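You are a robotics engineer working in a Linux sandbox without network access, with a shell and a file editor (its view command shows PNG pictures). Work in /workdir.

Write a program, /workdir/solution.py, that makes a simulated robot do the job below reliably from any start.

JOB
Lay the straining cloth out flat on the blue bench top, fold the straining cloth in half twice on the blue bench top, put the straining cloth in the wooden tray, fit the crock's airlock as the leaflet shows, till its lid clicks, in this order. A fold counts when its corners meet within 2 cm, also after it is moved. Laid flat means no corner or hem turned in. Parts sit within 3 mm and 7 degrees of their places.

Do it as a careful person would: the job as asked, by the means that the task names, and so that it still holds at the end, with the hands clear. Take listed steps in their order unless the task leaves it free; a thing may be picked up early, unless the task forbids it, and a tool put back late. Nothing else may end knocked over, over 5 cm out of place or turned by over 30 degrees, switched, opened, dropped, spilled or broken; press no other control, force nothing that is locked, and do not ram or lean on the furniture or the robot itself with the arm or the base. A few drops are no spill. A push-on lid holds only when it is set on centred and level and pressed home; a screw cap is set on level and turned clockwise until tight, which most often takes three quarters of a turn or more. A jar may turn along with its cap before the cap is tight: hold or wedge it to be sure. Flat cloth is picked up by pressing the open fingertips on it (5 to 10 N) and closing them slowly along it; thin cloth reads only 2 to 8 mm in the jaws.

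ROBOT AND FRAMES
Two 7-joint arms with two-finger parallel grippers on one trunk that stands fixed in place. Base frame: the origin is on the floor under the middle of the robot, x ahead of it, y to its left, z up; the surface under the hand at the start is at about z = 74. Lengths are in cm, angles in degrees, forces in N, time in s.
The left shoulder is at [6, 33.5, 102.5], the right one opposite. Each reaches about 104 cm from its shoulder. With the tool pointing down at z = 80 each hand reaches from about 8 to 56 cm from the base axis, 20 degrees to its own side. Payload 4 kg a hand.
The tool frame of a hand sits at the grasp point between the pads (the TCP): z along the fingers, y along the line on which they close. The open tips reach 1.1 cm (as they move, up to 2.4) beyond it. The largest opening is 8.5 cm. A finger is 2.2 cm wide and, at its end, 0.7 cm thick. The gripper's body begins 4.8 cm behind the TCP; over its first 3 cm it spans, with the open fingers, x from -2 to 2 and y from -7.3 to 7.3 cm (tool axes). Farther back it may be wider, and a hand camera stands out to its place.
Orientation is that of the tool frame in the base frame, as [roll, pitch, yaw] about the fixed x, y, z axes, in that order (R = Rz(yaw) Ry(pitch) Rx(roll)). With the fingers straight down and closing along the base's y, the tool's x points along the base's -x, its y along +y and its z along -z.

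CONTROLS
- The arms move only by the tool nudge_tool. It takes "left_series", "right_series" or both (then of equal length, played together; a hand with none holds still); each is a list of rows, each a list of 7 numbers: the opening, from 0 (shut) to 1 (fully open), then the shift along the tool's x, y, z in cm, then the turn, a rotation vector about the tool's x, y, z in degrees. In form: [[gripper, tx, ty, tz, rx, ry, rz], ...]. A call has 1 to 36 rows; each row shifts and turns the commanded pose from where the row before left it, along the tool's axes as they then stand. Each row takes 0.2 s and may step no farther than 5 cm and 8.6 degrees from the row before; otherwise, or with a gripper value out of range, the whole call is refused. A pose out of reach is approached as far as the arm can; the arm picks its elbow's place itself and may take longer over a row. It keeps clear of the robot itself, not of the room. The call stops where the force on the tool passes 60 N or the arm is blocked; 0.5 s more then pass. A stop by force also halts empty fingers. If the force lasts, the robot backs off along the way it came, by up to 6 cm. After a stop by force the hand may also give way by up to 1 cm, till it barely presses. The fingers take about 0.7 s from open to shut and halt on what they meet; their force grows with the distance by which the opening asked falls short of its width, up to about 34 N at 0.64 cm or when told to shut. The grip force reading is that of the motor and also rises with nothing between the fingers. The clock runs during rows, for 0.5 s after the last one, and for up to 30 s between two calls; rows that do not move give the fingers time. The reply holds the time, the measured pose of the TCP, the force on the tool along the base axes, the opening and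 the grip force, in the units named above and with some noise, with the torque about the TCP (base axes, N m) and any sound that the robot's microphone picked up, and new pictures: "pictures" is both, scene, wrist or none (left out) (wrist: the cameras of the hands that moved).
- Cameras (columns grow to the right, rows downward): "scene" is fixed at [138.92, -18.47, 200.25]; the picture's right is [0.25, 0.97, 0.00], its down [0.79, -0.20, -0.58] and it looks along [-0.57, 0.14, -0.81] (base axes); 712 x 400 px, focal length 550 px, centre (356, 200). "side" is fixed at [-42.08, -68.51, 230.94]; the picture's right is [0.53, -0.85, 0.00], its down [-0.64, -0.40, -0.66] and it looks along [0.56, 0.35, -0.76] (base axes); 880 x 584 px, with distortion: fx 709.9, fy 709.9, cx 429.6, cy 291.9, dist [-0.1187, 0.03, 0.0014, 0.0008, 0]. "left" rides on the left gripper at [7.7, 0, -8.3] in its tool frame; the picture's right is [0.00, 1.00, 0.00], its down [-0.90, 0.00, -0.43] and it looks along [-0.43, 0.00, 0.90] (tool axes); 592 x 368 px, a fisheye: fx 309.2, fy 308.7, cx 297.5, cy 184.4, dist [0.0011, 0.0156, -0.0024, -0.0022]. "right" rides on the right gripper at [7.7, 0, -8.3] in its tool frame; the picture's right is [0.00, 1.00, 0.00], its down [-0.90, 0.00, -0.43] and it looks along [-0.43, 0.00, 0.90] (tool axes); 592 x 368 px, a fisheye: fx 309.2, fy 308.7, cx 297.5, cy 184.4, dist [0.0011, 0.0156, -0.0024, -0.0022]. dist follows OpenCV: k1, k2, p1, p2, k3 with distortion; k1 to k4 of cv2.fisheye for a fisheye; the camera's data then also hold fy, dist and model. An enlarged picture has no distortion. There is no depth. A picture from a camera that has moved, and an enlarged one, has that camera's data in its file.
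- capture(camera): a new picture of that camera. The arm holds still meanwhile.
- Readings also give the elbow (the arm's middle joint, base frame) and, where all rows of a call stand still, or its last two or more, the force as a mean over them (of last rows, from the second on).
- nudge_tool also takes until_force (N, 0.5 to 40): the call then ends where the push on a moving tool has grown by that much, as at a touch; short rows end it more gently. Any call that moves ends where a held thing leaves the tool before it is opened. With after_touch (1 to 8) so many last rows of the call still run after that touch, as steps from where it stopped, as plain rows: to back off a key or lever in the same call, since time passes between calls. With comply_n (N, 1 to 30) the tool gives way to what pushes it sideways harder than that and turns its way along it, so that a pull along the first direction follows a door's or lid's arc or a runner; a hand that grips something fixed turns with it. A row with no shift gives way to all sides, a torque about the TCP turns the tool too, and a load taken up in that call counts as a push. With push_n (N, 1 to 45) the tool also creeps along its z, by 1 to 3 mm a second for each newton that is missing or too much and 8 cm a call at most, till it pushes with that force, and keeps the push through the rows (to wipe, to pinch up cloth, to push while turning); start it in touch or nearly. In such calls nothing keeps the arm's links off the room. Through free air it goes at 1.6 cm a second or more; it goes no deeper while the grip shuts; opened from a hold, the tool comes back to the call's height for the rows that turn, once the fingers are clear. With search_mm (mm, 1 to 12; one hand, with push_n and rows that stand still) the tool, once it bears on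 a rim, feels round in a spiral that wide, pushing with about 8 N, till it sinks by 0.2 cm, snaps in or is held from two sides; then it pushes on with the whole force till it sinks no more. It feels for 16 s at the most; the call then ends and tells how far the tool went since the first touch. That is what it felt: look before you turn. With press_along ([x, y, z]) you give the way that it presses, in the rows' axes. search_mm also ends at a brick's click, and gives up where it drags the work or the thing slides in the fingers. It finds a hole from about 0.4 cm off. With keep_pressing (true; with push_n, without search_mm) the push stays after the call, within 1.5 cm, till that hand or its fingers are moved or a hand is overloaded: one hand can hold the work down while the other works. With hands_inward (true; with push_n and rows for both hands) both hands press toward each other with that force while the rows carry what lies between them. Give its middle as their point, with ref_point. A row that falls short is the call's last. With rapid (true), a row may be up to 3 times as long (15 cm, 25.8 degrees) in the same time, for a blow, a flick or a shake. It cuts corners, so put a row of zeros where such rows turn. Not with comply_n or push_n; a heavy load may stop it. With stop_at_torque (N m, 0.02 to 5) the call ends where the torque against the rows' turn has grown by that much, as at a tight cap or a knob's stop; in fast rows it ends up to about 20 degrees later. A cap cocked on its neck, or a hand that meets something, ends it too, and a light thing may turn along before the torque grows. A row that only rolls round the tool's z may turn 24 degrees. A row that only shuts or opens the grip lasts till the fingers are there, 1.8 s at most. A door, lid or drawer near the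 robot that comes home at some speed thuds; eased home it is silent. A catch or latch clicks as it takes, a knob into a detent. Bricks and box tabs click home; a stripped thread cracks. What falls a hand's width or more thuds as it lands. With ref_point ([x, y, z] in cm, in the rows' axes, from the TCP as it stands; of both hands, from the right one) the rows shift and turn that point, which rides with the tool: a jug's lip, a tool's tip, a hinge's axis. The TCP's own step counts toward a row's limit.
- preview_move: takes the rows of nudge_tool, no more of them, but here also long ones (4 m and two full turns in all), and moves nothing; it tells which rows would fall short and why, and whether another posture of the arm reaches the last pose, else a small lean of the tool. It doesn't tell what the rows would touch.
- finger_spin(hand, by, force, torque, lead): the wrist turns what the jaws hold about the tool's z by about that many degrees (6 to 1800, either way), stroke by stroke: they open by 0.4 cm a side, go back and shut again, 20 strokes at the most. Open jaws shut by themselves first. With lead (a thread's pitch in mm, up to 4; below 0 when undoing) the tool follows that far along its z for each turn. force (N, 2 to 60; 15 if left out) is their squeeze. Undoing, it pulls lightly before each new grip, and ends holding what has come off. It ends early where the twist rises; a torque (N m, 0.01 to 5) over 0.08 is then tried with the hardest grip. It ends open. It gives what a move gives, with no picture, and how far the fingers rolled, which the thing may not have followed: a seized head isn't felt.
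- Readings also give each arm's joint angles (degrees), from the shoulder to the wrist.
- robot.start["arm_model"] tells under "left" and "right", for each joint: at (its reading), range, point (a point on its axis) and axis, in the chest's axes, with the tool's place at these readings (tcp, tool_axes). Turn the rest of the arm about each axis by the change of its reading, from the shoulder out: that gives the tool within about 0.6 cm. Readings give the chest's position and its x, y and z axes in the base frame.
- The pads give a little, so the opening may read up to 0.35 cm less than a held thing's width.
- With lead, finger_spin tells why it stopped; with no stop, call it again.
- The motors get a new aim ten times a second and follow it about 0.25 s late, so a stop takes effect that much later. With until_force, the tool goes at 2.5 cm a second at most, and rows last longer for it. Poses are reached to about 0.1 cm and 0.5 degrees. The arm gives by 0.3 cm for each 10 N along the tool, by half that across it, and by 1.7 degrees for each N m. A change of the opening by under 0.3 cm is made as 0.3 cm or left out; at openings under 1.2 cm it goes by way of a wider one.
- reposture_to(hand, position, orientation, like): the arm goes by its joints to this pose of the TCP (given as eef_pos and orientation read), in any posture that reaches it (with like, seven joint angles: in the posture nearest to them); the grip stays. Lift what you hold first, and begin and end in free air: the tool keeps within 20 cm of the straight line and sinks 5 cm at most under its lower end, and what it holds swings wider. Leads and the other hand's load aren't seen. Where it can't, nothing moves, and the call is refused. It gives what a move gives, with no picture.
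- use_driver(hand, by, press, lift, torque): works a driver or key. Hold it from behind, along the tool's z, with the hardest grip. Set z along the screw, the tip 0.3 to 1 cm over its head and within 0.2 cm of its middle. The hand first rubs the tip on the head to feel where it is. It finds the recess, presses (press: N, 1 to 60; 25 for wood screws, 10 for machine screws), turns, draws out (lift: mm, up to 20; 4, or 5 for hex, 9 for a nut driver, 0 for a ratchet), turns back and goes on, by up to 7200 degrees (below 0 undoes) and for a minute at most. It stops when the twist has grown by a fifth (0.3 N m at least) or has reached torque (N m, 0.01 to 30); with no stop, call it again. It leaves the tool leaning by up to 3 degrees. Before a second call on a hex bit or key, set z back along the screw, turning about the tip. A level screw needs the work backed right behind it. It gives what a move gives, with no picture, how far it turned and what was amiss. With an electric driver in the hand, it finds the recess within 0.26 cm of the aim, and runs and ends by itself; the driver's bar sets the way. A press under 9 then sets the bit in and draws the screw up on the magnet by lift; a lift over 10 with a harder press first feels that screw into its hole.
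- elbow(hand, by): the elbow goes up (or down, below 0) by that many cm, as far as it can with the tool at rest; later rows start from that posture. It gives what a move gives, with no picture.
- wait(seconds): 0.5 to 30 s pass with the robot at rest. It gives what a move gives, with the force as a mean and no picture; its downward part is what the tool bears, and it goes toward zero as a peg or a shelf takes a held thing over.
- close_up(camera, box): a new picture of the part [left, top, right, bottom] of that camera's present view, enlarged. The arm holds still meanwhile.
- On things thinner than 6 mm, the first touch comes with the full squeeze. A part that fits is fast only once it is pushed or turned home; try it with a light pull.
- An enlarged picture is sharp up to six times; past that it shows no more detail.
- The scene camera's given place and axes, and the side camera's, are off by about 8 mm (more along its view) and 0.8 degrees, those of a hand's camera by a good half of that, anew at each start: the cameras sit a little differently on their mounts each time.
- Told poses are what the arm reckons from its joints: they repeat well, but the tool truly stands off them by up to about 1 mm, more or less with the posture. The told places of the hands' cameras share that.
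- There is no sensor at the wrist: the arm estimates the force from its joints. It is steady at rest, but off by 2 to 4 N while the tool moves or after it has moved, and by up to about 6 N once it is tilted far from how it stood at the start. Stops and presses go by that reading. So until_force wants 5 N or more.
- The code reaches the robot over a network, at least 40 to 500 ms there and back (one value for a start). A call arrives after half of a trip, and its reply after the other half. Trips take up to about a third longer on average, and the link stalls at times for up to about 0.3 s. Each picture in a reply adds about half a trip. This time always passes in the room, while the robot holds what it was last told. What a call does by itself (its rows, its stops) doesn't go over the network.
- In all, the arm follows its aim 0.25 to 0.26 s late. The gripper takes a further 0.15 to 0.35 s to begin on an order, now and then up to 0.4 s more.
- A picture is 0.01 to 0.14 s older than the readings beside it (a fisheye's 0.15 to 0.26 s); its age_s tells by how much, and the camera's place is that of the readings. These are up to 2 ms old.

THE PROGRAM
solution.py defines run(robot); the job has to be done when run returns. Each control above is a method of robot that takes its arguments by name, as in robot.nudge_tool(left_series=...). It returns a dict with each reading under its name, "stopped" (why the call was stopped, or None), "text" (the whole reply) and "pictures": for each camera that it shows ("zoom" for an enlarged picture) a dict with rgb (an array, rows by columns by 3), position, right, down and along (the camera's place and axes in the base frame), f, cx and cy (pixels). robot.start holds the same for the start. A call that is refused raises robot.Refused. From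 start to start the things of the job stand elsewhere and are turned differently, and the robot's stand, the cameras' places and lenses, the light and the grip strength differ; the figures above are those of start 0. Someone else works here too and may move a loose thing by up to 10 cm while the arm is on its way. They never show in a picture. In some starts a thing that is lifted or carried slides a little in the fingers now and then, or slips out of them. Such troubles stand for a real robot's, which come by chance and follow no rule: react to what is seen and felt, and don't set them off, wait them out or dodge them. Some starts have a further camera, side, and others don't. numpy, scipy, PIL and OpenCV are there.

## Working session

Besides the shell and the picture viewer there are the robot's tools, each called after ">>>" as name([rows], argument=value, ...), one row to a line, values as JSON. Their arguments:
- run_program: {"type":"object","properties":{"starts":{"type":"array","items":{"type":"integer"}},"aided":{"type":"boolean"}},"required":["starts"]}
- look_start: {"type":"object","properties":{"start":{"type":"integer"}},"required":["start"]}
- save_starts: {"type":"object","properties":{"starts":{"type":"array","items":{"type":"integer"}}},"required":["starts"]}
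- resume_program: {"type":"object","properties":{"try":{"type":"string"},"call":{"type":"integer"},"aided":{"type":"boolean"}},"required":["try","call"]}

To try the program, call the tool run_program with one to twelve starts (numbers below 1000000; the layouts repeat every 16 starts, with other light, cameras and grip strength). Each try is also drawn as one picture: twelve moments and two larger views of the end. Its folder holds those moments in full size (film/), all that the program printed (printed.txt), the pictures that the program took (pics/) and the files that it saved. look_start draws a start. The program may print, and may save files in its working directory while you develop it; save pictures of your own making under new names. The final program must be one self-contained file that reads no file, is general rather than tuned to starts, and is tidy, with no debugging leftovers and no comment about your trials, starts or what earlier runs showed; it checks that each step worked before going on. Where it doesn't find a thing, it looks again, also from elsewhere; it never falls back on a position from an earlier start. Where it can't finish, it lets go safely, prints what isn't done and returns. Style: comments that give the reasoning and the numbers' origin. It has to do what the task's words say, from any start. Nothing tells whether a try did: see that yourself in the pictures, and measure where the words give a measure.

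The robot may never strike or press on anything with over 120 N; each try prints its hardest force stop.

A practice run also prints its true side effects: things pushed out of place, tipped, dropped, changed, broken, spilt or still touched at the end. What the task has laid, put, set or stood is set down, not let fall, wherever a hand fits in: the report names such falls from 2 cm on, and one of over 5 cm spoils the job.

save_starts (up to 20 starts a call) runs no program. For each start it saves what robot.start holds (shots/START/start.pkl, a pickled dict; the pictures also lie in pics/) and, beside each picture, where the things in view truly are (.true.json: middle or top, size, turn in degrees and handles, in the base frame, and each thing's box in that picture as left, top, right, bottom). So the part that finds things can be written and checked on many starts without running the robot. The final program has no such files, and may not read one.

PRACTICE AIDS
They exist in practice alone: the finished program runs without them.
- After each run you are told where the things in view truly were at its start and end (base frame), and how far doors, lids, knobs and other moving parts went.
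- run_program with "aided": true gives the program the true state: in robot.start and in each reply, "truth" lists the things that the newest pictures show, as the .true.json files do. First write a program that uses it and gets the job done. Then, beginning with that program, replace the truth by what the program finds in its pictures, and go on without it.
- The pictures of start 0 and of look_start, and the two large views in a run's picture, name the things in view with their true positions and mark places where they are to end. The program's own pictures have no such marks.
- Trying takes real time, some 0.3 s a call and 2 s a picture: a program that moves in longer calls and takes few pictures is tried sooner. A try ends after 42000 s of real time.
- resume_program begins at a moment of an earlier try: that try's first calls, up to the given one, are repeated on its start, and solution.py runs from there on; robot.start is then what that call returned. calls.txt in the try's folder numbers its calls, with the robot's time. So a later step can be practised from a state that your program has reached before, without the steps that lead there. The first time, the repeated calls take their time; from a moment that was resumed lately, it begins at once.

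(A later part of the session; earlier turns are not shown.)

```bash
cd /workdir; cat src/j_run.py; cat src/g_site.py; cat mk.sh; cat dev/x18.py dev/wrap.py
```

```text
# -------------------------------------------------------------------------------------------------- the job

def put_cloth_away(site, to_do):
    """The tray stands where the cloth has to be spread, so it waits in the back corner and is then put back."""
    home, work = site.tray, ClothWork(site)
    corner = (site.bench.edge + 55, site.bench.right + 12.8)
    print('lane', work.lane, 'bench', site.bench, site.tray, site.things)  #DEV
    try:
        for _ in range(3):
            try:
                site.move_tray(corner, 0, site.heap.rim)
                to_do.update(CLOTH_STEPS)
                flat = work.lay_flat()
                to_do.discard(CLOTH_STEPS[0])
                packet = work.fold_twice(flat)
                to_do.discard(CLOTH_STEPS[1])
                work.put_in_tray(packet)
                to_do.discard(CLOTH_STEPS[2])
                return
            except Trouble as trouble:
                print('Starting over with the cloth:', trouble)
                work.lay_down()
        raise Trouble('three goes at the cloth failed')
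    finally:
        site.move_tray(home.centre, home.angle)


CLOTH_STEPS = ['lay the cloth flat', 'fold it twice', 'put it in the tray']
AIRLOCK_STEPS = {name: 'fit the ' + name for name in PARTS}


def run(robot):
    site, steps = Site(robot), CLOTH_STEPS + list(AIRLOCK_STEPS.values())
    to_do = set(steps)
    try:
        site.survey()
        put_cloth_away(site, to_do)
        site.arms.rest()
        airlock = Airlock(site)
        for name, step in AIRLOCK_STEPS.items():
            airlock.fit(name)
            to_do.discard(step)
        print('Done.')
    except (Trouble, robot.Refused) as trouble:
        print('Stopped: %s. Not done: %s.' % (trouble, ', '.join(step for step in steps if step in to_do)))
    site.arms.play({hand: [site.arms.raised(hand, 104), Arms.REST[hand]] for hand in HANDS})
# ------------------------------------------------------------------------------------------------ the bench

class Site:
    """The bench and what stands on it, as last seen."""

    def __init__(self, robot):
        self.arms = Arms(robot)
        self.eyes = Eyes(self.arms)
        self.bench = self.tray = self.heap = self.cloth_y = None
        self.things = {}

    def survey(self):
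        """Find everything with both cameras, from further places if the first two don't show it all."""
        eyes = self.eyes
        for count, (x, y, turn) in enumerate([(52, 21, 90), (56, 21, 0), (66, 36, 0), (50, 36, 0), (66, 16, 0)]):
            eyes.aim({hand: eyes.viewpoint(hand, (x, y * SIDE[hand], 122), -turn * SIDE[hand]) for hand in HANDS})
            for hand in HANDS:
                eyes.whole(hand)
            if count == 0:
                continue
            left, right = (eyes.calibrate(hand) for hand in HANDS)
            self.bench = bench = find_bench(left)
            if bench:
                self.tray = next(filter(None, (find_tray(picture, bench) for picture in right[::-1])), None)
                self.things = {}
                self.heap = self.cloth_in(right[-1], (bench.left + bench.right) / 2) or self.heap
            if bench and self.tray and self.heap:
                self.cloth_y = self.heap.centre[1]
                self.things = find_things(left, bench, [(*xy, 1.5, TOP + 4) for xy in self.heap.rim[::20]])
                if len(self.things) == len(LOOKS):
                    break
        if 'crock' not in self.things:
            raise Trouble('bench, tray, cloth and crock are not all to be seen')
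        self.measure_edge()

    def measure_edge(self):
        """The fingers will work 3 mm from the bench's edge, so it is measured from close by."""
        for y in self.cloth_y + np.array([-16, -28, -4]):
            edge = self.bench.edge
            self.eyes.aim({'right': self.eyes.viewpoint('right', (edge + 8, y, TOP + 25), lean=10)})
            picture = self.eyes.enlarged('right', (edge, y, TOP), 10)
            edge = edge_near(picture, edge, y + np.arange(-8, 8.1, 0.5), 2.5)
            if edge is not None:
                self.bench = self.bench._replace(edge=edge)
                return
        raise Trouble("the bench's edge is not to be seen")

    def posts(self):
        return posts_of(self.things) + tray_posts(self.tray)

    def cloth_in(self, picture, y, z=TOP + 0.1):
        """The cloth on the bench around y, if the picture shows it."""
        edge, right, left = self.bench
        plan = Plan(picture, (edge + 21, y), 27, z)
        posts = posts_of(self.things)
        if self.tray:
            posts += tray_posts(self.tray) + [(*self.tray.centre, TRAY_SIDE / 2, TRAY_TOP)]
        xs, ys = np.moveaxis(plan.points, -1, 0)
        leaflet = (xs > edge + LEAFLET - 1) & (ys > (left + right) / 2 + 6)
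        overhang = (xs > edge - 4.5) & (plan.light > 0)     # the floor and the robot's stand are darker than the top
        mask = cloth_mask(plan, ((xs > edge) | overhang) & (ys > right + 0.3) & ~leaflet & ~plan.hidden_by(posts))
        return None if mask is None else Cloth(plan, mask)

    def see_cloth(self):
        """The cloth from above, with the camera turned and set off so that its fingers are out of the way."""
        edge, right, left = self.bench
        places = [self.cloth_y, right + 63, right + 35]
        while places:
            y = places.pop(0)
            self.eyes.aim({'left': Arms.REST['left'],
                           'right': self.eyes.viewpoint('right', (edge + 19, y - 12, TOP + 52), 90)})
            picture = self.eyes.enlarged('right', (edge + 21, y, TOP), 27)
            cloth = self.cloth_in(picture, y)
            if cloth is None:
                continue
            if abs(cloth.rim[:, 1] - y).max() > 26 and abs(cloth.centre[1] - y) > 3 and places:
                places[0] = cloth.centre[1]             # it runs out of the picture
                continue
            # From this height the camera's tilt is worth 3 mm; the bench's edge in the same picture takes it out.
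            covered = cloth.plan.points[cloth.mask & (cloth.plan.points[..., 0] < edge + 2), 1]
            free = [line for line in y + np.arange(-26, 26, 0.5) if not (abs(covered - line) < 1.5).any()]
            seen = edge_near(picture, edge, free, 1.2) if len(free) > 8 else None
            if seen is not None:
                picture.position[0] += edge - seen
            self.cloth_y = cloth.centre[1]
            return self.cloth_in(picture, y, TOP + (0.1 if cloth.open > 0.45 else 0.6)) or cloth
        raise Trouble('the cloth is not to be seen on the bench')

    def see_things(self, skip, gap=OPEN):
        """Find the crock and the small things anew, from two sides."""
        edge, _, left = self.bench
        pictures = []
        for x, y in ((18, -44), (24, -22)):
            self.eyes.aim({'left': self.eyes.viewpoint('left', (edge + x, left + y, 122))._replace(gap=gap)})
            pictures.append(self.eyes.whole('left'))
        things = find_things(pictures, self.bench, skip=skip)
        if 'crock' not in things:
            raise Trouble('the crock is not to be seen')
        self.things = things

    def see_tray(self):
        """Find the tray anew, first where it should be. Returns the picture."""
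        edge, right, _ = self.bench
        for x, y in (self.tray.centre, (edge + 42, right + 25), (edge + 28, right + 45)):
            self.eyes.aim({'left': Arms.REST['left'], 'right': self.eyes.viewpoint('right', (x - 9, y, 122))})
            picture = self.eyes.whole('right')
            tray = find_tray(picture, self.bench)
            if tray:
                self.tray = tray
                return picture
        raise Trouble('the tray is not to be seen')

    def move_tray(self, centre, angle, avoid=None):
        """Slide the tray by its left wall, taking hold away from the points to avoid. Returns a picture of it."""
        arms = self.arms
        for _ in range(4):
            picture = self.see_tray()
            tray = self.tray
            if distance(tray.centre, centre) < 2.5 and abs(tray.angle - angle) < 8:
                return picture

            def wall(along, centre=tray.centre, angle=tray.angle):
                return centre + spun((along, (tray.size[1] - TRAY_WALL) / 2), angle)

            along = -6 if avoid is None else max((-6, -9, -3, 0),
                                                 key=lambda along: min(3.5, distance(avoid, wall(along)).min()))
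            start, end = wall(along), wall(along, centre, angle)
            lean = min(range(0, 41, 2), key=lambda lean: sum(strain('right', above(xy, 1.6, downward(turn, lean)))
                                                             for xy, turn in ((start, tray.angle), (end, angle))))
            R = downward(tray.angle, lean)
            arms.go({'right': [eased('right', above(start, 20, R, 3.4)), above(start, 5, R, 3.4)]})
            if not arms.play({'right': [above(start, 1.6, R, 3.4)]}, 0.5, until_force=10):
                arms.play({'right': [Way(gap=0), Way()]})
            if abs(arms.gap('right') - TRAY_WALL) < 0.5:
                ways = [above(wall(along, tray.centre + (centre - tray.centre) * k, turn), 1.75, downward(turn, lean))
                        for k, turn in zip(np.linspace(0, 1, 5), np.linspace(tray.angle, angle, 5))]
                if not arms.play({'right': ways + [above(end, 1.6, ways[-1].R)]}, 2.2):
                    self.tray = tray._replace(centre=np.array(centre), angle=angle)
            arms.play({'right': [Way(gap=3.0), Way(), arms.raised('right', TOP + 10)]}, 3)
        raise Trouble('the tray could not be moved')


#!/bin/bash
# mk.sh dev [extra.py] | final
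cd /workdir
if [ "$1" = final ]; then cat src/*.py | grep -v '#DEV$' > solution.py; else cat src/*.py dev/wrap.py $2 > solution.py; fi
python3 -m py_compile solution.py && wc -l solution.py; awk 'length>120{print FILENAME": "FNR}' src/*.py

class Airlock:
    def __init__(s, site): pass
    def fit(s, name): pass
CLOTH_CAP, CAP = 640, 680


# ================================================================= development wrapper
import pickle, traceback, sys as _sys, time as _time, builtins as _b
np.set_printoptions(precision=2, suppress=True, linewidth=220)
_LOG = open('log.txt', 'w'); _REC = []; _P = None
def print(*a, **k):
    _b.print(*a, file=_LOG, **k); _LOG.flush()
def _where():
    f = _sys._getframe(2); names = []
    while f and f.f_code.co_name != 'run':
        if f.f_code.co_name not in ('play', 'go', 'go_warily', 'aim', 'call', '<lambda>', '_run'): names.append(f.f_code.co_name)
        f = f.f_back
    return '<'.join(names[:3])
class Proxy:
    def __init__(s, robot):
        s.r, s.start, s.Refused, s.n, s.T, s.t = robot, robot.start, robot.Refused, 0, {}, 0
        s.truth(robot.start); s.last = robot.start
    def truth(s, r):
        s.now = {t['name'] + ('_top' if 'top' in t else ''): t for t in r.pop('truth', [])}; s.T.update(s.now)
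    def __getattr__(s, name):
        def call(**k):
            s.n += 1; w = _where()
            if name == 'close_up' and 'see_cloth' in w and s.last['time'] > CLOTH_CAP: raise TimeoutError('cloth cap')
            if s.last['time'] > CAP: raise TimeoutError('cap')
            try: r = getattr(s.r, name)(**k)
            except s.r.Refused as e:
                print('  #%d %s %s REFUSED %s' % (s.n, name, w, str(e)[:300])); raise
            if r.get('pictures'):
                s.truth(r); _REC.append(dict(n=s.n, where=w, pictures=r['pictures'], truth=s.now, pose={h: (s.last[h + '_eef_pos'], s.last[h + '_orientation'], s.last[h + '_finger_gap']) for h in HANDS}))
                pickle.dump(_REC[-1], open('rec%03d.pkl' % s.n, 'wb')); _REC.pop()
                print('  #%d %s %s' % (s.n, name, w))
            elif 'left_eef_pos' in r:
                s.last = r; hs = [h for h in HANDS if h + '_series' in k or k.get('hand') == h]
                extra = [l[:230] for l in r['text'].split('\n') if l and not l.startswith(('left_', 'right_', 'time', 'chest', 'left joints', 'right joints', 'stops so far'))]
                print('  #%d t%.1f %s' % (s.n, r['time'], w), *['%s p%s F%s g%.2f/%d J%s' % (h[0], np.round(r[h + '_eef_pos'], 1).tolist(), np.round(r[h + '_contact_force']).astype(int).tolist(), r[h + '_finger_gap'], r[h + '_gripper_force'], np.round(r[h + '_joint angles']).astype(int).tolist()) for h in hs], *extra, sep=' | ')
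            return r
        return call
def _cloth():
    t = _P.now.get('straining cloth')
    return 'TRUE %s top %s open %s' % (t['own_corners'], t['top_z'], t['lies_open']) if t else 'no truth'
def peek(tag):
    if not PEEK: return
    cam = 'side' if 'side' in _P.start['pictures'] else 'scene'
    t = _P.T.get('straining cloth'); d = _P.start['pictures'][cam]; box = None
    if t and tag in ('down', 'half', 'free', 'hung', 'pinned', 'faced', 'pulled'):
        c = np.mean([_P.last[h + '_eef_pos'] for h in HANDS], 0) + ((5, 0, -4) if tag in ('faced', 'hung', 'pulled') else (-7, 0, -2))
        r = distance(*[_P.last[h + '_eef_pos'] for h in HANDS]) / 2 + 11
        q = (c - d['position']) @ np.c_[d['right'], d['down'], d['along']]; u = np.array([d['cx'], d['cy']]) + d['f'] * q[:2] / q[2]; w = d['f'] * r / q[2]
        size = np.array(d['rgb'].shape[1::-1]); lo = np.clip(u - w, 0, size - 40); box = np.r_[lo, np.clip(u + w, lo + 40, size)].astype(int).tolist()
    if box: _P.close_up(camera=cam, box=box)
    else: _P.capture(camera=cam)
    print('PEEK', tag, _cloth())
def wrists(tag):
    if not PEEK or _sys._getframe(2).f_code.co_name == 'face_pass': return
    for h in HANDS: _P.capture(camera=h)
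    print('WRIST', tag, _cloth())
def note(cloth, outline):
    print('SEEN', cloth and 'open %.2f' % cloth.open, outline and 'angle %.1f size %s gaps %s sides %s spill %.1f corners %s' % (outline.angle, outline.size, outline.gaps.round(1), (sides_of(outline) - np.tile(outline.size[::-1], 2)).round(1), outline.spill, outline.corners.round(1).tolist()), '\n    ', _cloth())
    if cloth is not None and _P.n:
        P = cloth.plan; im = P.rgb.copy(); px = lambda p: tuple(((p - P.origin) * P.density).astype(int)[::-1].tolist())
        for p in cloth.rim[::4]: cv2.circle(im, px(p), 1, (0, 0, 0), -1)
        for k in range(4 if outline else 0): cv2.line(im, px(outline.corners[k]), px(outline.corners[k - 1]), (0, 255, 0), 1)
        cv2.imwrite('c%03d.jpg' % _P.n, im[::-1, ::-1, ::-1])
def oblique(site, outline):
    if not (PEEK and outline): return
    c = np.r_[outline.corners[3], 75]
    site.eyes.enlarged('right', c - (3, 3, 0), 7)
    site.eyes.aim({'right': site.eyes.viewpoint('right', c + (-12, -24, 30), 65, CAMERA_TILT + 40)})
    site.eyes.enlarged('right', c - (3, 3, 0), 8)
    print('OBLIQUE', _cloth())
def note_round(guess, circle, free):
    near = sorted((t for t in _P.now.values() if 'foot_top_z' in t), key=lambda t: distance(np.r_[t['centre'][:2], t['foot_top_z'][1]], guess))[:1]
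    print('ROUND guess', np.array(guess), 'got', circle.centre, 'axis', circle.axis, '%.2f' % circle.support, free and ('free', free.centre, round(float(free.support), 2)), [(t['name'], t['centre'], t['foot_top_z'], t['tilt']) for t in near])
_run, _cloth_job = run, put_cloth_away
def put_cloth_away(site, to_do):
    try:
        if DO_CLOTH: _cloth_job(site, to_do)
    except Exception:
        print('CLOTH FAILED', traceback.format_exc())
    print('CLOTH END', _P.last['time'], to_do, _P.T.get('straining cloth'))
def run(robot):
    global _P
    _P = Proxy(robot)
    try: _run(_P)
    except Exception: print('CRASH', traceback.format_exc())
    print('END', _P.last['time'])
PEEK = DO_CLOTH = True

CLOTH_CAP, CAP = 700, 900
```

```bash
cd /workdir; sed -n 270,322p src/h_cloth.py; cat src/f_cloth_see.py
```

```text
            arms.go(self.both(lambda hand: [arms.raised(hand, 98), approach[hand][0]]), 4.8, 1.5)
            arms.lift_elbow('right', 25)
            arms.lift_elbow('left', 8)
            arms.go_warily(self.both(lambda hand: approach[hand][1:5]), 4.5)
            arms.go(self.both(lambda hand: approach[hand][5:]), 4.5, 0.35)
            wrists('beside')  #DEV
            stopped = arms.play(self.both(lambda hand: face_closing(hand, tips[hand], grip)), 1.5)
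            if not stopped:
                arms.squeeze(HANDS)
            wrists('faced'); peek('faced')  #DEV
            if not stopped and len(self.holders()) == 2:
                return outline, self.both(lambda hand: tips[hand] - (0, grip.slack * SIDE[hand]))
            print('The fingers missed a corner.')
            arms.play(self.both(lambda hand: [Way(gap=grip.opening)] + approach[hand][::-1]), 3)
            outline = see(outline.size)
        raise Trouble('the corners could not be taken')

    def let_go_of_faces(self, bend=False):
        """Where the right hand holds a bend, that springs open and clings: it goes first, while the left holds on."""
        arms = self.arms
        held = self.both(lambda hand: Way(arms.p[hand], arms.R[hand]))
        peek('down')  #DEV
        if bend:
            arms.play({'right': face_release('right', held['right'], 2 * BEND)})
            peek('half')  #DEV
        arms.play(self.both(lambda hand: face_release(hand, held[hand]), ['left'] if bend else HANDS))
        peek('free')  #DEV
        self.site.cloth_y = (arms.tip('left')[1] + arms.tip('right')[1]) / 2

        def clear(hand):
            tip = arms.tip(hand) + 10 * UP + 2 * SIDE[hand] * LEFT
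            return [eased(hand, tip_at(tip, within_reach(hand, tip, held[hand].R)))]

        arms.play(self.both(clear))
        arms.rest()

    def pinch(self, pinches):
        """Press with 7 N and shut slowly, the inner finger staying put, so that only the rim is drawn in."""
        arms = self.arms

        def pose(hand, height, attempt=0):
            return touching(pinches[hand].xy + 0.7 * attempt * pinches[hand].inward, height, pinches[hand].way.R, PINCH)

        def high(hand):
            xy = pinches[hand].xy
            return above(xy, 22, within_reach(hand, np.r_[xy, TOP + 22], pinches[hand].way.R), PINCH)

        def stroke(hand):
            inward, fingers = np.r_[pinches[hand].inward, 0], arms.R[hand][:, 2]
            return [Way(rows=4)] + [
                arms.shifted(hand, inward * (PINCH - gap) / 2 - fingers * (tip_length(gap) - tip_length(PINCH)), gap)
                for gap in np.linspace(PINCH, 0, 9)[1:]] + [Way(rows=2)]

# ------------------------------------------------------------------------------------------ seeing the cloth

WIDTH, LENGTH = 34.4, 39.0              # along the hems and between them
STRIPE = 3.9                            # from a hem to the middle of its pair of stripes
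WHOLE = [(LENGTH, WIDTH), (WIDTH, LENGTH)]

# Corners go near left, near right, far right, far left. size is (depth, width), as it should be. The tips are
# where the cloth comes nearest to the corners, the gaps how near, and spill how far it sticks out of the rectangle.
Outline = namedtuple('Outline', 'corners angle size tips gaps spill')


def sides_of(outline):
    """Lengths of the near, right, far and left side."""
    return distance(outline.corners, np.roll(outline.corners, -1, 0))


def cloth_mask(plan, allowed):
    """The largest patch of cream with red stripes, out to the sharpest edge round it."""
    allowed = allowed & plan.seen
    stripes = plan.coloured((30, 70), 0.3) & allowed
    burnt = plan.rgb[..., :2].min(2) > 243              # in a bright picture the cream turns white
    pale = (plan.warm > 0.05) & (plan.strength < 0.42) & (abs(plan.red) < 0.16) & (plan.light > -0.7) | burnt
    patches = plan.morph(pale & allowed | stripes, cv2.MORPH_CLOSE, 0.3)
    patches = plan.morph(patches, cv2.MORPH_OPEN, 0.4)          # without the joints of the floor
    core = largest(plan.morph(ndi.binary_fill_holes(patches), cv2.MORPH_OPEN, 1.0))
    if (core & pale).sum() < 50 * plan.density ** 2:
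        return None
    # Glare turns the blue top grey, so only what is nearly as warm as the cloth, or clearly blue, is sure.
    cream, zone = np.percentile(plan.warm[core & pale], 60), plan.morph(core, cv2.MORPH_DILATE, 1.6)
    markers = np.zeros(core.shape, np.int32)
    wood = plan.morph(plan.coloured((5, 28), 0.45), cv2.MORPH_OPEN, 0.5)
    markers[(plan.warm < cream - 0.28) | wood | ~allowed | ~zone] = 1
    sure = pale & (plan.warm > cream - 0.09) | burnt | stripes
    markers[plan.morph(sure & patches & zone, cv2.MORPH_ERODE, 0.1)] = 2
    grown = cv2.watershed(np.ascontiguousarray(plan.rgb), markers) == 2
    return ndi.binary_fill_holes(largest(plan.morph(grown, cv2.MORPH_OPEN, 0.2)))


def corner_near(picture, guess, *sides):
    """The place near guess from which two edges of the cloth run along sides. Where none shows, guess itself."""
    plan, places, steps = Plan(picture, guess, 7, TOP + 0.2), guess + grid(2.5, 0.1), []
    cream = np.clip((plan.warm + 0.28) / 0.5, 0, 1)     # 0 on the blue top
    for along, inward in (sides, sides[::-1]):
        line = places[:, None] + np.outer(np.arange(0.3, 2.8, 0.3), along)
        step = plan.at(cream, line + 0.2 * inward) - plan.at(cream, line - 0.2 * inward)
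        steps.append((step * plan.at(plan.seen, line)).mean(1))
    best = np.argmax(sum(steps))
    return places[best] if min(step[best] for step in steps) > 0.2 else guess


class Cloth:
    """The cloth as one picture shows it."""

    def __init__(self, plan, mask):
        self.plan, self.mask = plan, mask
        self.open = mask.sum() / plan.density ** 2 / (WIDTH * LENGTH)
        self.centre = plan.points[mask].mean(0)
        self.rim = plan.rim(mask)
        red = plan.coloured((30, 70), 0.3) & plan.morph(mask, cv2.MORPH_ERODE, 0.2)
        self.stripes = plan.points[::2, ::2][red[::2, ::2]]

    def outline(self, sizes):
        """The rectangle of one of the sizes that most of the rim and the stripes agree with.

        The far side counts for less: it is the one that was held last, and may be turned in.
        """
        line, best = np.arange(-60, 60, 0.1), None

        def tally(places, blur):
            return ndi.gaussian_filter1d(np.histogram(places, np.r_[line, 60])[0].astype(float), blur * 10)

        for angle in np.arange(-45, 45, 0.5):
            rim, stripes = (spun(points - self.centre, -angle) for points in (self.rim, self.stripes))
            rims, reds = [tally(each, 0.4) for each in rim.T], [tally(each, 0.9) for each in stripes.T]
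            for size in sizes:
                score, middle = 0, []
                for span, edges, red, trust in zip(size, rims, reds, (0.5, 1)):
                    def at(values, offset):
                        return np.interp(line + offset, line, values)

                    below = np.cumsum(edges)
                    outside = at(below, -span / 2 - 1) + below[-1] - at(below, span / 2 + 1)
                    votes = at(edges, -span / 2) + trust * at(edges, span / 2) - 0.08 * outside
                    if span == LENGTH:
                        votes += at(red, STRIPE - span / 2) + at(red, span / 2 - STRIPE)
                    score += votes.max()
                    middle.append(line[votes.argmax()] + 0.05)
                if best is None or score > best[0]:
                    best = (score, angle, np.array(size), np.array(middle))
        _, angle, size, middle = best
        rim = spun(self.rim - self.centre, -angle) - middle
        corners = np.array([self.corner(size / 2 - rim * signs, size) * -signs + size / 2 * signs
                            for signs in np.array([(-1, 1), (-1, -1), (1, -1), (1, 1)])])
        corners = self.centre + spun(corners + middle, angle)
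        tips = self.rim[distance(self.rim[:, None], corners).argmin(0)]
        return Outline(corners, angle, size, tips, distance(tips, corners), (abs(rim) - size / 2).max())

    def front(self, depth):
        """An outline from the near side alone, which holds even where another side is turned in."""
        def straight_part(angle):
            x = spun(self.rim, -angle)[:, 0]
            lines = x.min() + np.arange(0, 3, 0.1)
            votes = np.exp(-((x[:, None] - lines) / 0.5) ** 2).sum(0)
            return votes.max(), angle, lines[votes.argmax()]

        _, angle, line = max(map(straight_part, np.arange(-30, 30, 0.5)))
        x, y = spun(self.rim, -angle).T
        strip, near = y[abs(x - line - 1.75) < 1.25], []
        for end, inward in ((strip.max(), -1), (strip.min(), 1)):
            beside = x[(abs(y - end - 4 * inward) < 2) & (x < line + 2.5)]
            near.append((np.median(beside) if len(beside) else line, end))
        corners = spun(np.r_[near, np.array(near[::-1]) + (depth, 0)], angle)
        tips = self.rim[distance(self.rim[:, None], corners).argmin(0)]
        return Outline(corners, angle, np.array([depth, np.ptp(strip)]), tips, distance(tips, corners), 0.0)

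    @staticmethod
    def corner(rim, size):
        """Where the two sides meet, with the rim given from the rectangle's corner inward. Cloth shears a little."""
        corner = np.zeros(2)
        for axis in (0, 1):
            along, off = rim[:, 1 - axis], rim[:, axis]
            near = (along > 2.5) & (along < min(14, size[1 - axis] - 2.5)) & (abs(off) < 2)
            if near.sum() > 70:
                line = np.polyfit(along[near], off[near], 1)
                if abs(line[0]) < 0.15 and np.std(off[near] - np.polyval(line, along[near])) < 0.2:
                    corner[axis] = line[1]
        return corner

    def hem_ends(self):
        """Both ends of the longest run of stripes that shows, left one first, with the way it runs there."""
        if len(self.stripes) < 20:
            return None
        tree = linkage(self.stripes, 'single')
        runs = fcluster(tree, max(4.5, tree[-1, 2] - 0.01), 'distance')     # two hems at most; folds hide a few cm
        found = []
        for run in set(runs):
            points = self.stripes[runs == run]
            apart = distance(points[:, None], points[None])
            ends = [(points[apart[end] < 2.5].mean(0), unit(points[end] - points[apart[end] < 6].mean(0)))
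                    for end in np.unravel_index(apart.argmax(), apart.shape)]
            found.append((apart.max(), sorted(ends, key=lambda end: -end[0][1])))
        length, ends = max(found, key=lambda each: each[0])
        return ends if length > 10 else None
```

```bash
cd /workdir; cat src/a_geom.py src/b_arms.py
```

```text
"""Lay the straining cloth flat, fold it twice, put it in the tray, then fit the crock's airlock.

Everything is found with the two hand cameras. Lengths are in cm, angles in degrees, forces in N, all in the
base frame. "Near" and "far" are as the robot sees them.
"""
import math
from collections import namedtuple

import cv2
import numpy as np
from scipy import ndimage as ndi
from scipy.cluster.hierarchy import fcluster, linkage
from scipy.optimize import least_squares, minimize
from scipy.spatial.transform import Rotation as Rot

HANDS = ('left', 'right')
SIDE = {'left': 1, 'right': -1}
AHEAD, LEFT, UP = np.eye(3)

# From the robot's description.
TOP = 74.0                              # the bench top
OPEN = 8.5                              # largest opening
TIP = 2.4                               # shut fingertips beyond the tool point
FINGER_HALF, FINGER_THICK = 1.1, 0.7
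CAMERA = np.array([7.7, 0, -8.3])       # hand camera in the tool frame
CAMERA_TILT = 25.5                      # its axis against the fingers
# From the arm model: the wrist lies 31 cm behind the tool point, and the elbow's range keeps it between 24 and
# 73.5 cm from the shoulder. A few cm are kept in hand at either end.
WRIST, NEAREST, FARTHEST = 31.0, 29.0, 69.0
UPPER_ARM, FOREARM = 42.0, 31.4


class Trouble(Exception):
    """A step did not do what it should."""


# ------------------------------------------------------------------------------------------------ geometry

def unit(v):
    v = np.asarray(v, float)
    return v / (np.linalg.norm(v) + 1e-9)


def distance(a, b):
    return np.linalg.norm(np.asarray(a) - np.asarray(b), axis=-1)


def heading(angle):
    return np.array([math.cos(math.radians(angle)), math.sin(math.radians(angle))])


def angle_of(v):
    return math.degrees(math.atan2(v[1], v[0]))


def wrap(angle, period=360):
    return (angle + period / 2) % period - period / 2


def across(v):
    """v turned a quarter to the left."""
    return np.array([-v[1], v[0]])


def turned(axis, angle):
    return Rot.from_rotvec(unit(axis) * angle, degrees=True).as_matrix()


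def spun(points, angle):
    return np.asarray(points) @ turned(UP, angle)[:2, :2].T


def angle_between(R0, R1):
    return math.degrees(Rot.from_matrix(R0.T @ R1).magnitude())


def grid(reach, step):
    """Offsets that fill a square."""
    line = np.arange(-reach, reach + step / 2, step)
    return np.stack(np.meshgrid(line, line), -1).reshape(-1, 2)


# ---------------------------------------------------------------------------------------------- hand poses

# A waypoint: tool point, tool axes, opening and least number of rows. None keeps what there is.
Way = namedtuple('Way', 'p R gap rows', defaults=(None, None, None, 1))


def shoulder(hand):
    return np.array([6, 33.5 * SIDE[hand], 102.5])


def downward(azimuth=0.0, lean=0.0):
    """Fingers down, the camera toward the azimuth, and the fingers leaning that way too."""
    return turned(UP, azimuth) @ turned(LEFT, -lean) @ np.diag([1.0, -1, -1])


def sideways(hand, dip, roll=0.0, toe=0.0):
    """Fingers toward the other hand, dip below level and toe toward the far side.

    At roll 0 the pads face up and down and the camera is on the far side; rolling to -180 takes it round
    underneath, the way that the edge of a cloth turns as it is folded away from the robot.
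    """
    s = SIDE[hand]
    return turned(UP, s * toe) @ turned(AHEAD, s * (dip - 90)) @ downward(-s * roll)


def swing_and_roll(hand, R):
    """R as a swing of the fingers from straight down and a roll about them, which follows the last joint."""
    axis = np.cross(-UP, R[:, 2])
    swing = unit(axis) * math.degrees(math.atan2(np.linalg.norm(axis), -R[2, 2]))
    azimuth = angle_of(Rot.from_rotvec(-swing, degrees=True).apply(R[:, 0]))
    return np.r_[swing, wrap(-SIDE[hand] * azimuth + 22) - 22]


def from_swing_and_roll(hand, turn):
    return Rot.from_rotvec(turn[:3], degrees=True).as_matrix() @ downward(-SIDE[hand] * turn[3])


def tip_length(gap):
    """The fingers move on a linkage: 2.4 cm beyond the tool point when shut, 1.1 when open."""
    return np.interp(gap, [0, 2.6, 4.24, 6.45, OPEN], [TIP, 2.38, 2.22, 1.79, 1.09])


def tip_at(tip, R, gap=None, rows=1):
    """The waypoint at which the fingers, when shut, end at tip."""
    return Way(np.asarray(tip, float) - TIP * R[:, 2], R, gap, rows)


def above(xy, height, R, gap=0.0):
    """The waypoint with the middle of the fingertips over xy and their lowest edge so high over the bench."""
    lowest = FINGER_HALF * abs(R[2, 0]) + (gap / 2 + FINGER_THICK) * abs(R[2, 1])
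    return Way(np.r_[xy, TOP + height + lowest] - tip_length(gap) * R[:, 2], R, gap)


def touching(xy, height, R, gap=0.0):
    """As above, but with that end of leaning fingertips over xy which touches first."""
    return above(xy + R[:2, 0] * FINGER_HALF * np.clip(R[2, 0] / 0.1, -1, 1), height, R, gap)


def arm_at(hand, way):
    """From the shoulder to the wrist, and how far the upper arm leans from upright with the elbow at its highest."""
    reach = way.p - WRIST * way.R[:, 2] - shoulder(hand)
    span = np.linalg.norm(reach)
    return reach, math.acos(reach[2] / span) - math.acos(min(1, (UPPER_ARM ** 2 + span ** 2 - FOREARM ** 2)
                                                             / (2 * UPPER_ARM * span)))


def elbow_at(hand, way):
    """From the shoulder to the elbow at its highest, and from there to the wrist."""
    reach, lean = arm_at(hand, way)
    upper = UPPER_ARM * (unit(reach * (1, 1, 0)) * math.sin(lean) + UP * math.cos(lean))
    return upper, reach - upper


def strain(hand, way):
    """By about how many cm the arm would have to stretch or fold too far, or bring the wrist in too near.

    The upper arm has to lean forward by 8 degrees: where it stands upright, the shoulder's joints line up and swing.
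    """
    reach, lean = arm_at(hand, way)
    span = np.linalg.norm(reach)
    return max(0.0, span - FARTHEST, NEAREST - span, (math.radians(8) - lean) * UPPER_ARM)


def wrist_at(hand, way):
    """How far the wrist is bent and rolled. Its limits are 117 and 175 degrees."""
    x, y, z = unit(elbow_at(hand, way)[1]) @ way.R
    return math.degrees(math.acos(z)), abs(angle_of((x, y)))


def cramp(hand, way):
    """By how many degrees the wrist comes too near to its limits, or to being straight, where it flips."""
    bend, roll = wrist_at(hand, way)
    return max(0, bend - 100, 18 - bend) + max(0, roll - 140) * min(1, bend / 40)


def dipped(hand, pose, dip):
    """pose(dip), or with the fingers as much steeper as the wrist needs."""
    return min((pose(dip + more) for more in range(0, 31, 3)), key=lambda way: max(110, wrist_at(hand, way)[0]))


def eased(hand, way):
    """The waypoint, moved level toward the shoulder or away from it as far as the arm needs."""
    inward = unit((shoulder(hand) - way.p + WRIST * way.R[:, 2]) * (1, 1, 0))
    return min((way._replace(p=way.p + inward * k) for k in sorted(range(-10, 25), key=abs)),
               key=lambda each: strain(hand, each))


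def within_reach(hand, tip, R, toward=None):
    """R, with the fingers leaned away from the shoulder, or in a given direction, as little as reaches tip."""
    axis = np.cross(np.asarray(tip) - shoulder(hand) if toward is None else toward, UP)
    for lean in range(0, 57, 2):
        leaned = turned(axis, lean) @ R
        if distance(tip - (TIP + WRIST) * leaned[:, 2], shoulder(hand)) < FARTHEST:
            break
    return leaned


def hand_balls(way):
    """Centres and radii of balls that cover fingers, linkage, body, wrist and cameras."""
    gap = way.gap or 0.0
    tip = tip_length(gap)
    finger = [(gap / 2 + 0.3, tip - 0.8, 1.1), (gap / 2 + 0.6, tip - 2.5, 1.3), (gap / 2 + 1.3, tip - 4.5, 1.7),
              (3.6 + gap * 0.2, -5.0, 2.0), (3.6 + gap * 0.2, -7.0, 2.1)]
    balls = np.array([(0, s * y, z, r) for s in (1, -1) for y, z, r in finger]
                     + [(0, 0, -9, 4.0), (0, 0, -13, 4.5), (0, 0, -18, 4.7), (0, 0, -24, 4.7), (0, 0, -30, 5.0),
                        (8.2, 0, -9.0, 2.6), (5.5, 2.5, -15.5, 2.6), (5.5, -2.5, -15.5, 2.6)])
    return way.p + balls[:, :3] @ way.R.T, balls[:, 3]


def clearance(way, posts):
    """Least gap between a hand and upright cylinders (x, y, radius, top)."""
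    centres, radii = hand_balls(way)
    least = 99.0
    for x, y, radius, top in posts:
        beside, over = distance(centres[:, :2], (x, y)) - radius, centres[:, 2] - top
        gaps = np.where((beside > 0) & (over > 0), np.hypot(beside, over), np.maximum(beside, over))
        least = min(least, (gaps - radii).min())
    return least


def arm_balls(hand, way):
    """Those of the hand, and more along the arm: 5 cm, and the 1.5 cm by which the robot keeps clear of itself."""
    (centres, radii), (upper, fore), steps = hand_balls(way), elbow_at(hand, way), np.linspace(0.2, 1, 6)[:, None]
    return np.r_[centres, shoulder(hand) + np.r_[upper * steps, upper + fore * steps[:-1]]], np.r_[radii, [6.5] * 11]


def arms_apart(left, right):
    """Least gap between the arms, each given by its balls."""
    return (distance(left[0][:, None], right[0][None]) - left[1][:, None] - right[1][None]).min()


# -------------------------------------------------------------------------------------------------- motion

class Arms:
    """Turns waypoints in the base frame into the rows of nudge_tool, and keeps track of what was commanded."""

    # Above the crock and out of the other hand's way.
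    REST = {hand: Way(np.array([49.0, 31 * SIDE[hand], 102]), downward(), OPEN) for hand in HANDS}

    def __init__(self, robot):
        self.robot, self.last = robot, robot.start
        self.opening = {hand: min(OPEN, self.gap(hand)) for hand in HANDS}
        self.p, self.R, self.turn = {}, {}, {}
        for hand in HANDS:
            self.aim_from(hand, *self.pose(hand)[:2], roll=self.joints(hand)[6])

    def pose(self, hand):
        R = Rot.from_euler('xyz', self.last[hand + '_orientation'], degrees=True).as_matrix()
        return Way(np.array(self.last[hand + '_eef_pos'], float), R, self.gap(hand))

    def joints(self, hand):
        return np.array(self.last[hand + '_joint angles'], float)

    def gap(self, hand):
        return self.last[hand + '_finger_gap']

    def tip(self, hand):
        return self.p[hand] + TIP * self.R[hand][:, 2]

    def aim_from(self, hand, p, R, roll=None):
        """Take p and R as the commanded pose, with the roll that is nearest to the one so far."""
        turn = swing_and_roll(hand, R)
        roll = self.turn[hand][3] if roll is None else roll
        turn[3] = roll + wrap(turn[3] - roll)
        self.p[hand], self.R[hand], self.turn[hand] = p, R, turn

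    def shifted(self, hand, by, gap=None, rows=1):
        return Way(self.p[hand] + by, None, gap, rows)

    def raised(self, hand, z):
        rise = z - self.p[hand][2]
        return Way(eased(hand, Way(self.p[hand] + rise * UP, self.R[hand])).p) if rise > 0 else None

    def rows_to(self, ways, step):
        """Rows that take each hand straight to its waypoint, all hands arriving together."""
        ends, count = {}, 1
        for hand, way in ways.items():
            p = self.p[hand] if way.p is None else way.p
            turn = self.turn[hand] if way.R is None else swing_and_roll(hand, way.R)
            tenths = [from_swing_and_roll(hand, each) for each in np.linspace(self.turn[hand], turn, 11)]
            angle = 10 * max(map(angle_between, tenths, tenths[1:]))        # a row may turn 8.6 degrees
            count = max(count, way.rows, math.ceil(distance(p, self.p[hand]) / step), math.ceil(angle / 8.3))
            ends[hand] = (p, turn)
        rows = {hand: [] for hand in ways}
        for hand, (p, turn) in ends.items():
            if ways[hand].gap is not None:
                self.opening[hand] = float(np.clip(ways[hand].gap, 0, OPEN))
            for each in np.linspace(self.turn[hand], turn, count + 1)[1:]:
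                R = from_swing_and_roll(hand, each)
                rotation = Rot.from_matrix(self.R[hand].T @ R).as_rotvec(degrees=True)
                row = np.r_[self.opening[hand] / OPEN, self.R[hand].T @ (p - self.p[hand]) / count, rotation]
                rows[hand].append(row.tolist())
                self.R[hand] = R
            self.p[hand], self.turn[hand] = p, turn
        return rows

    def play(self, plan, step=4.8, **options):
        """Play a list of waypoints for each hand. Returns why the move ended early, if it did."""
        rows = {hand: [] for hand in plan}
        for ways in zip(*plan.values()):
            if any(ways):
                for hand, more in self.rows_to({hand: way or Way() for hand, way in zip(plan, ways)}, step).items():
                    rows[hand] += more
        count = len(next(iter(rows.values())))
        if not count:
            return None
        size = math.ceil(count / math.ceil(count / 36))
        for first in range(0, count, size):
            series = {hand + '_series': rows[hand][first:first + size] for hand in plan}
            self.last = self.robot.nudge_tool(**series, **options)
            stopped = self.last['stopped'] or ('out of reach' if 'out of reach' in self.last['text'] else None)
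            if stopped:
                break
        if stopped or 'push_n' in options:
            for hand in plan:
                p, R = self.pose(hand)[:2]
                # Along the tool the arm gives 0.3 cm for 10 N, and the pads a little more.
                give = 0.04 * (R[:, 2] @ self.last[hand + '_contact_force']) if 'push_n' in options else 0.0
                steady = angle_between(R, self.R[hand]) < 3
                self.aim_from(hand, p - give * R[:, 2], self.R[hand] if steady else R,
                              roll=None if steady else self.joints(hand)[6] - 40)
        return stopped

    def go(self, plan, step=4.8, within=0.6):
        """A move through free air, checked against the readings and corrected. Two degrees count as 1 cm."""
        stopped = self.play(plan, step)
        aims = {hand: Way(self.p[hand], self.R[hand]) for hand in plan}
        for attempt in range(4):
            if stopped:
                raise Trouble('a move was stopped: ' + stopped[:80])
            errors = {hand: max(distance(self.pose(hand).p, aim.p), (angle_between(self.pose(hand).R, aim.R) - 1) / 2)
                      for hand, aim in aims.items()}
            off = [hand for hand in plan if errors[hand] > within]
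            if not off:
                return
            if attempt == 3 or attempt and max(errors.values()) > 3:
                break
            if attempt:                                 # the first time, the arm may just be late
                for hand in off:
                    self.aim_from(hand, *self.pose(hand)[:2])
            stopped = self.play({hand: [aims[hand]] for hand in off}, min(step, 3))
        for hand in off:
            self.aim_from(hand, *self.pose(hand)[:2])
        if max(errors.values()) > 1.5:
            raise Trouble('the %s hand did not get where it should' % off[0])

    def lift_elbow(self, hand, beyond):
        """Elbows drift down and out, toward the wall, as the hands turn. The third joint tells how far."""
        if abs(self.joints(hand)[2]) > beyond:
            try:
                self.last = self.robot.elbow(hand=hand, by=30)
            except self.robot.Refused:
                pass

    def go_warily(self, plan, step=4.8):
        """Where the left arm reaches across, a sinking elbow flips its wrist, so it is lifted at every waypoint."""
        for ways in zip(*plan.values()):
            self.go({hand: [way._replace(rows=5)] for hand, way in zip(plan, ways)}, step, 1.5)
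            self.lift_elbow('left', 20)

    def flipped(self, hand):
        """Whether shoulder or wrist have gone over into a posture with less room."""
        q = self.joints(hand)
        return q[1] < 0 or q[5] < 0 or abs(q[2]) > 70

    def rest(self, hands=HANDS):
        """Up and back to the resting place, with the elbow up and the wrist bent down."""
        def way_home(hand):                             # a flipped arm would swing its elbow out on the way
            return [self.raised(hand, 98), None if self.flipped(hand) else self.REST[hand]]

        if self.play({hand: way_home(hand) for hand in hands}):
            for hand in hands:
                self.play({hand: way_home(hand)})
        for hand in hands:
            rest = self.REST[hand]
            if self.flipped(hand) or distance(self.pose(hand).p, rest.p) > 3:
                orientation = Rot.from_matrix(rest.R).as_euler('xyz', degrees=True).tolist()
                self.last = self.robot.reposture_to(hand=hand, position=rest.p.tolist(), orientation=orientation,
                                                    like=[0, 20, 0, 85, 0, 75, 0])
                self.aim_from(hand, *self.pose(hand)[:2], roll=0)
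            self.lift_elbow(hand, 35)

    def squeeze(self, hands):
        """On thin cloth the fingers often halt with a weak grip; easing them and shutting again gives the full one."""
        for _ in range(3):
            weak = [hand for hand in hands if self.last[hand + '_gripper_force'] < 18]
            if weak:
                self.play({hand: [Way(gap=max(0.33, self.gap(hand) + 0.08), rows=3), Way(gap=0, rows=3)]
                           for hand in weak})
```

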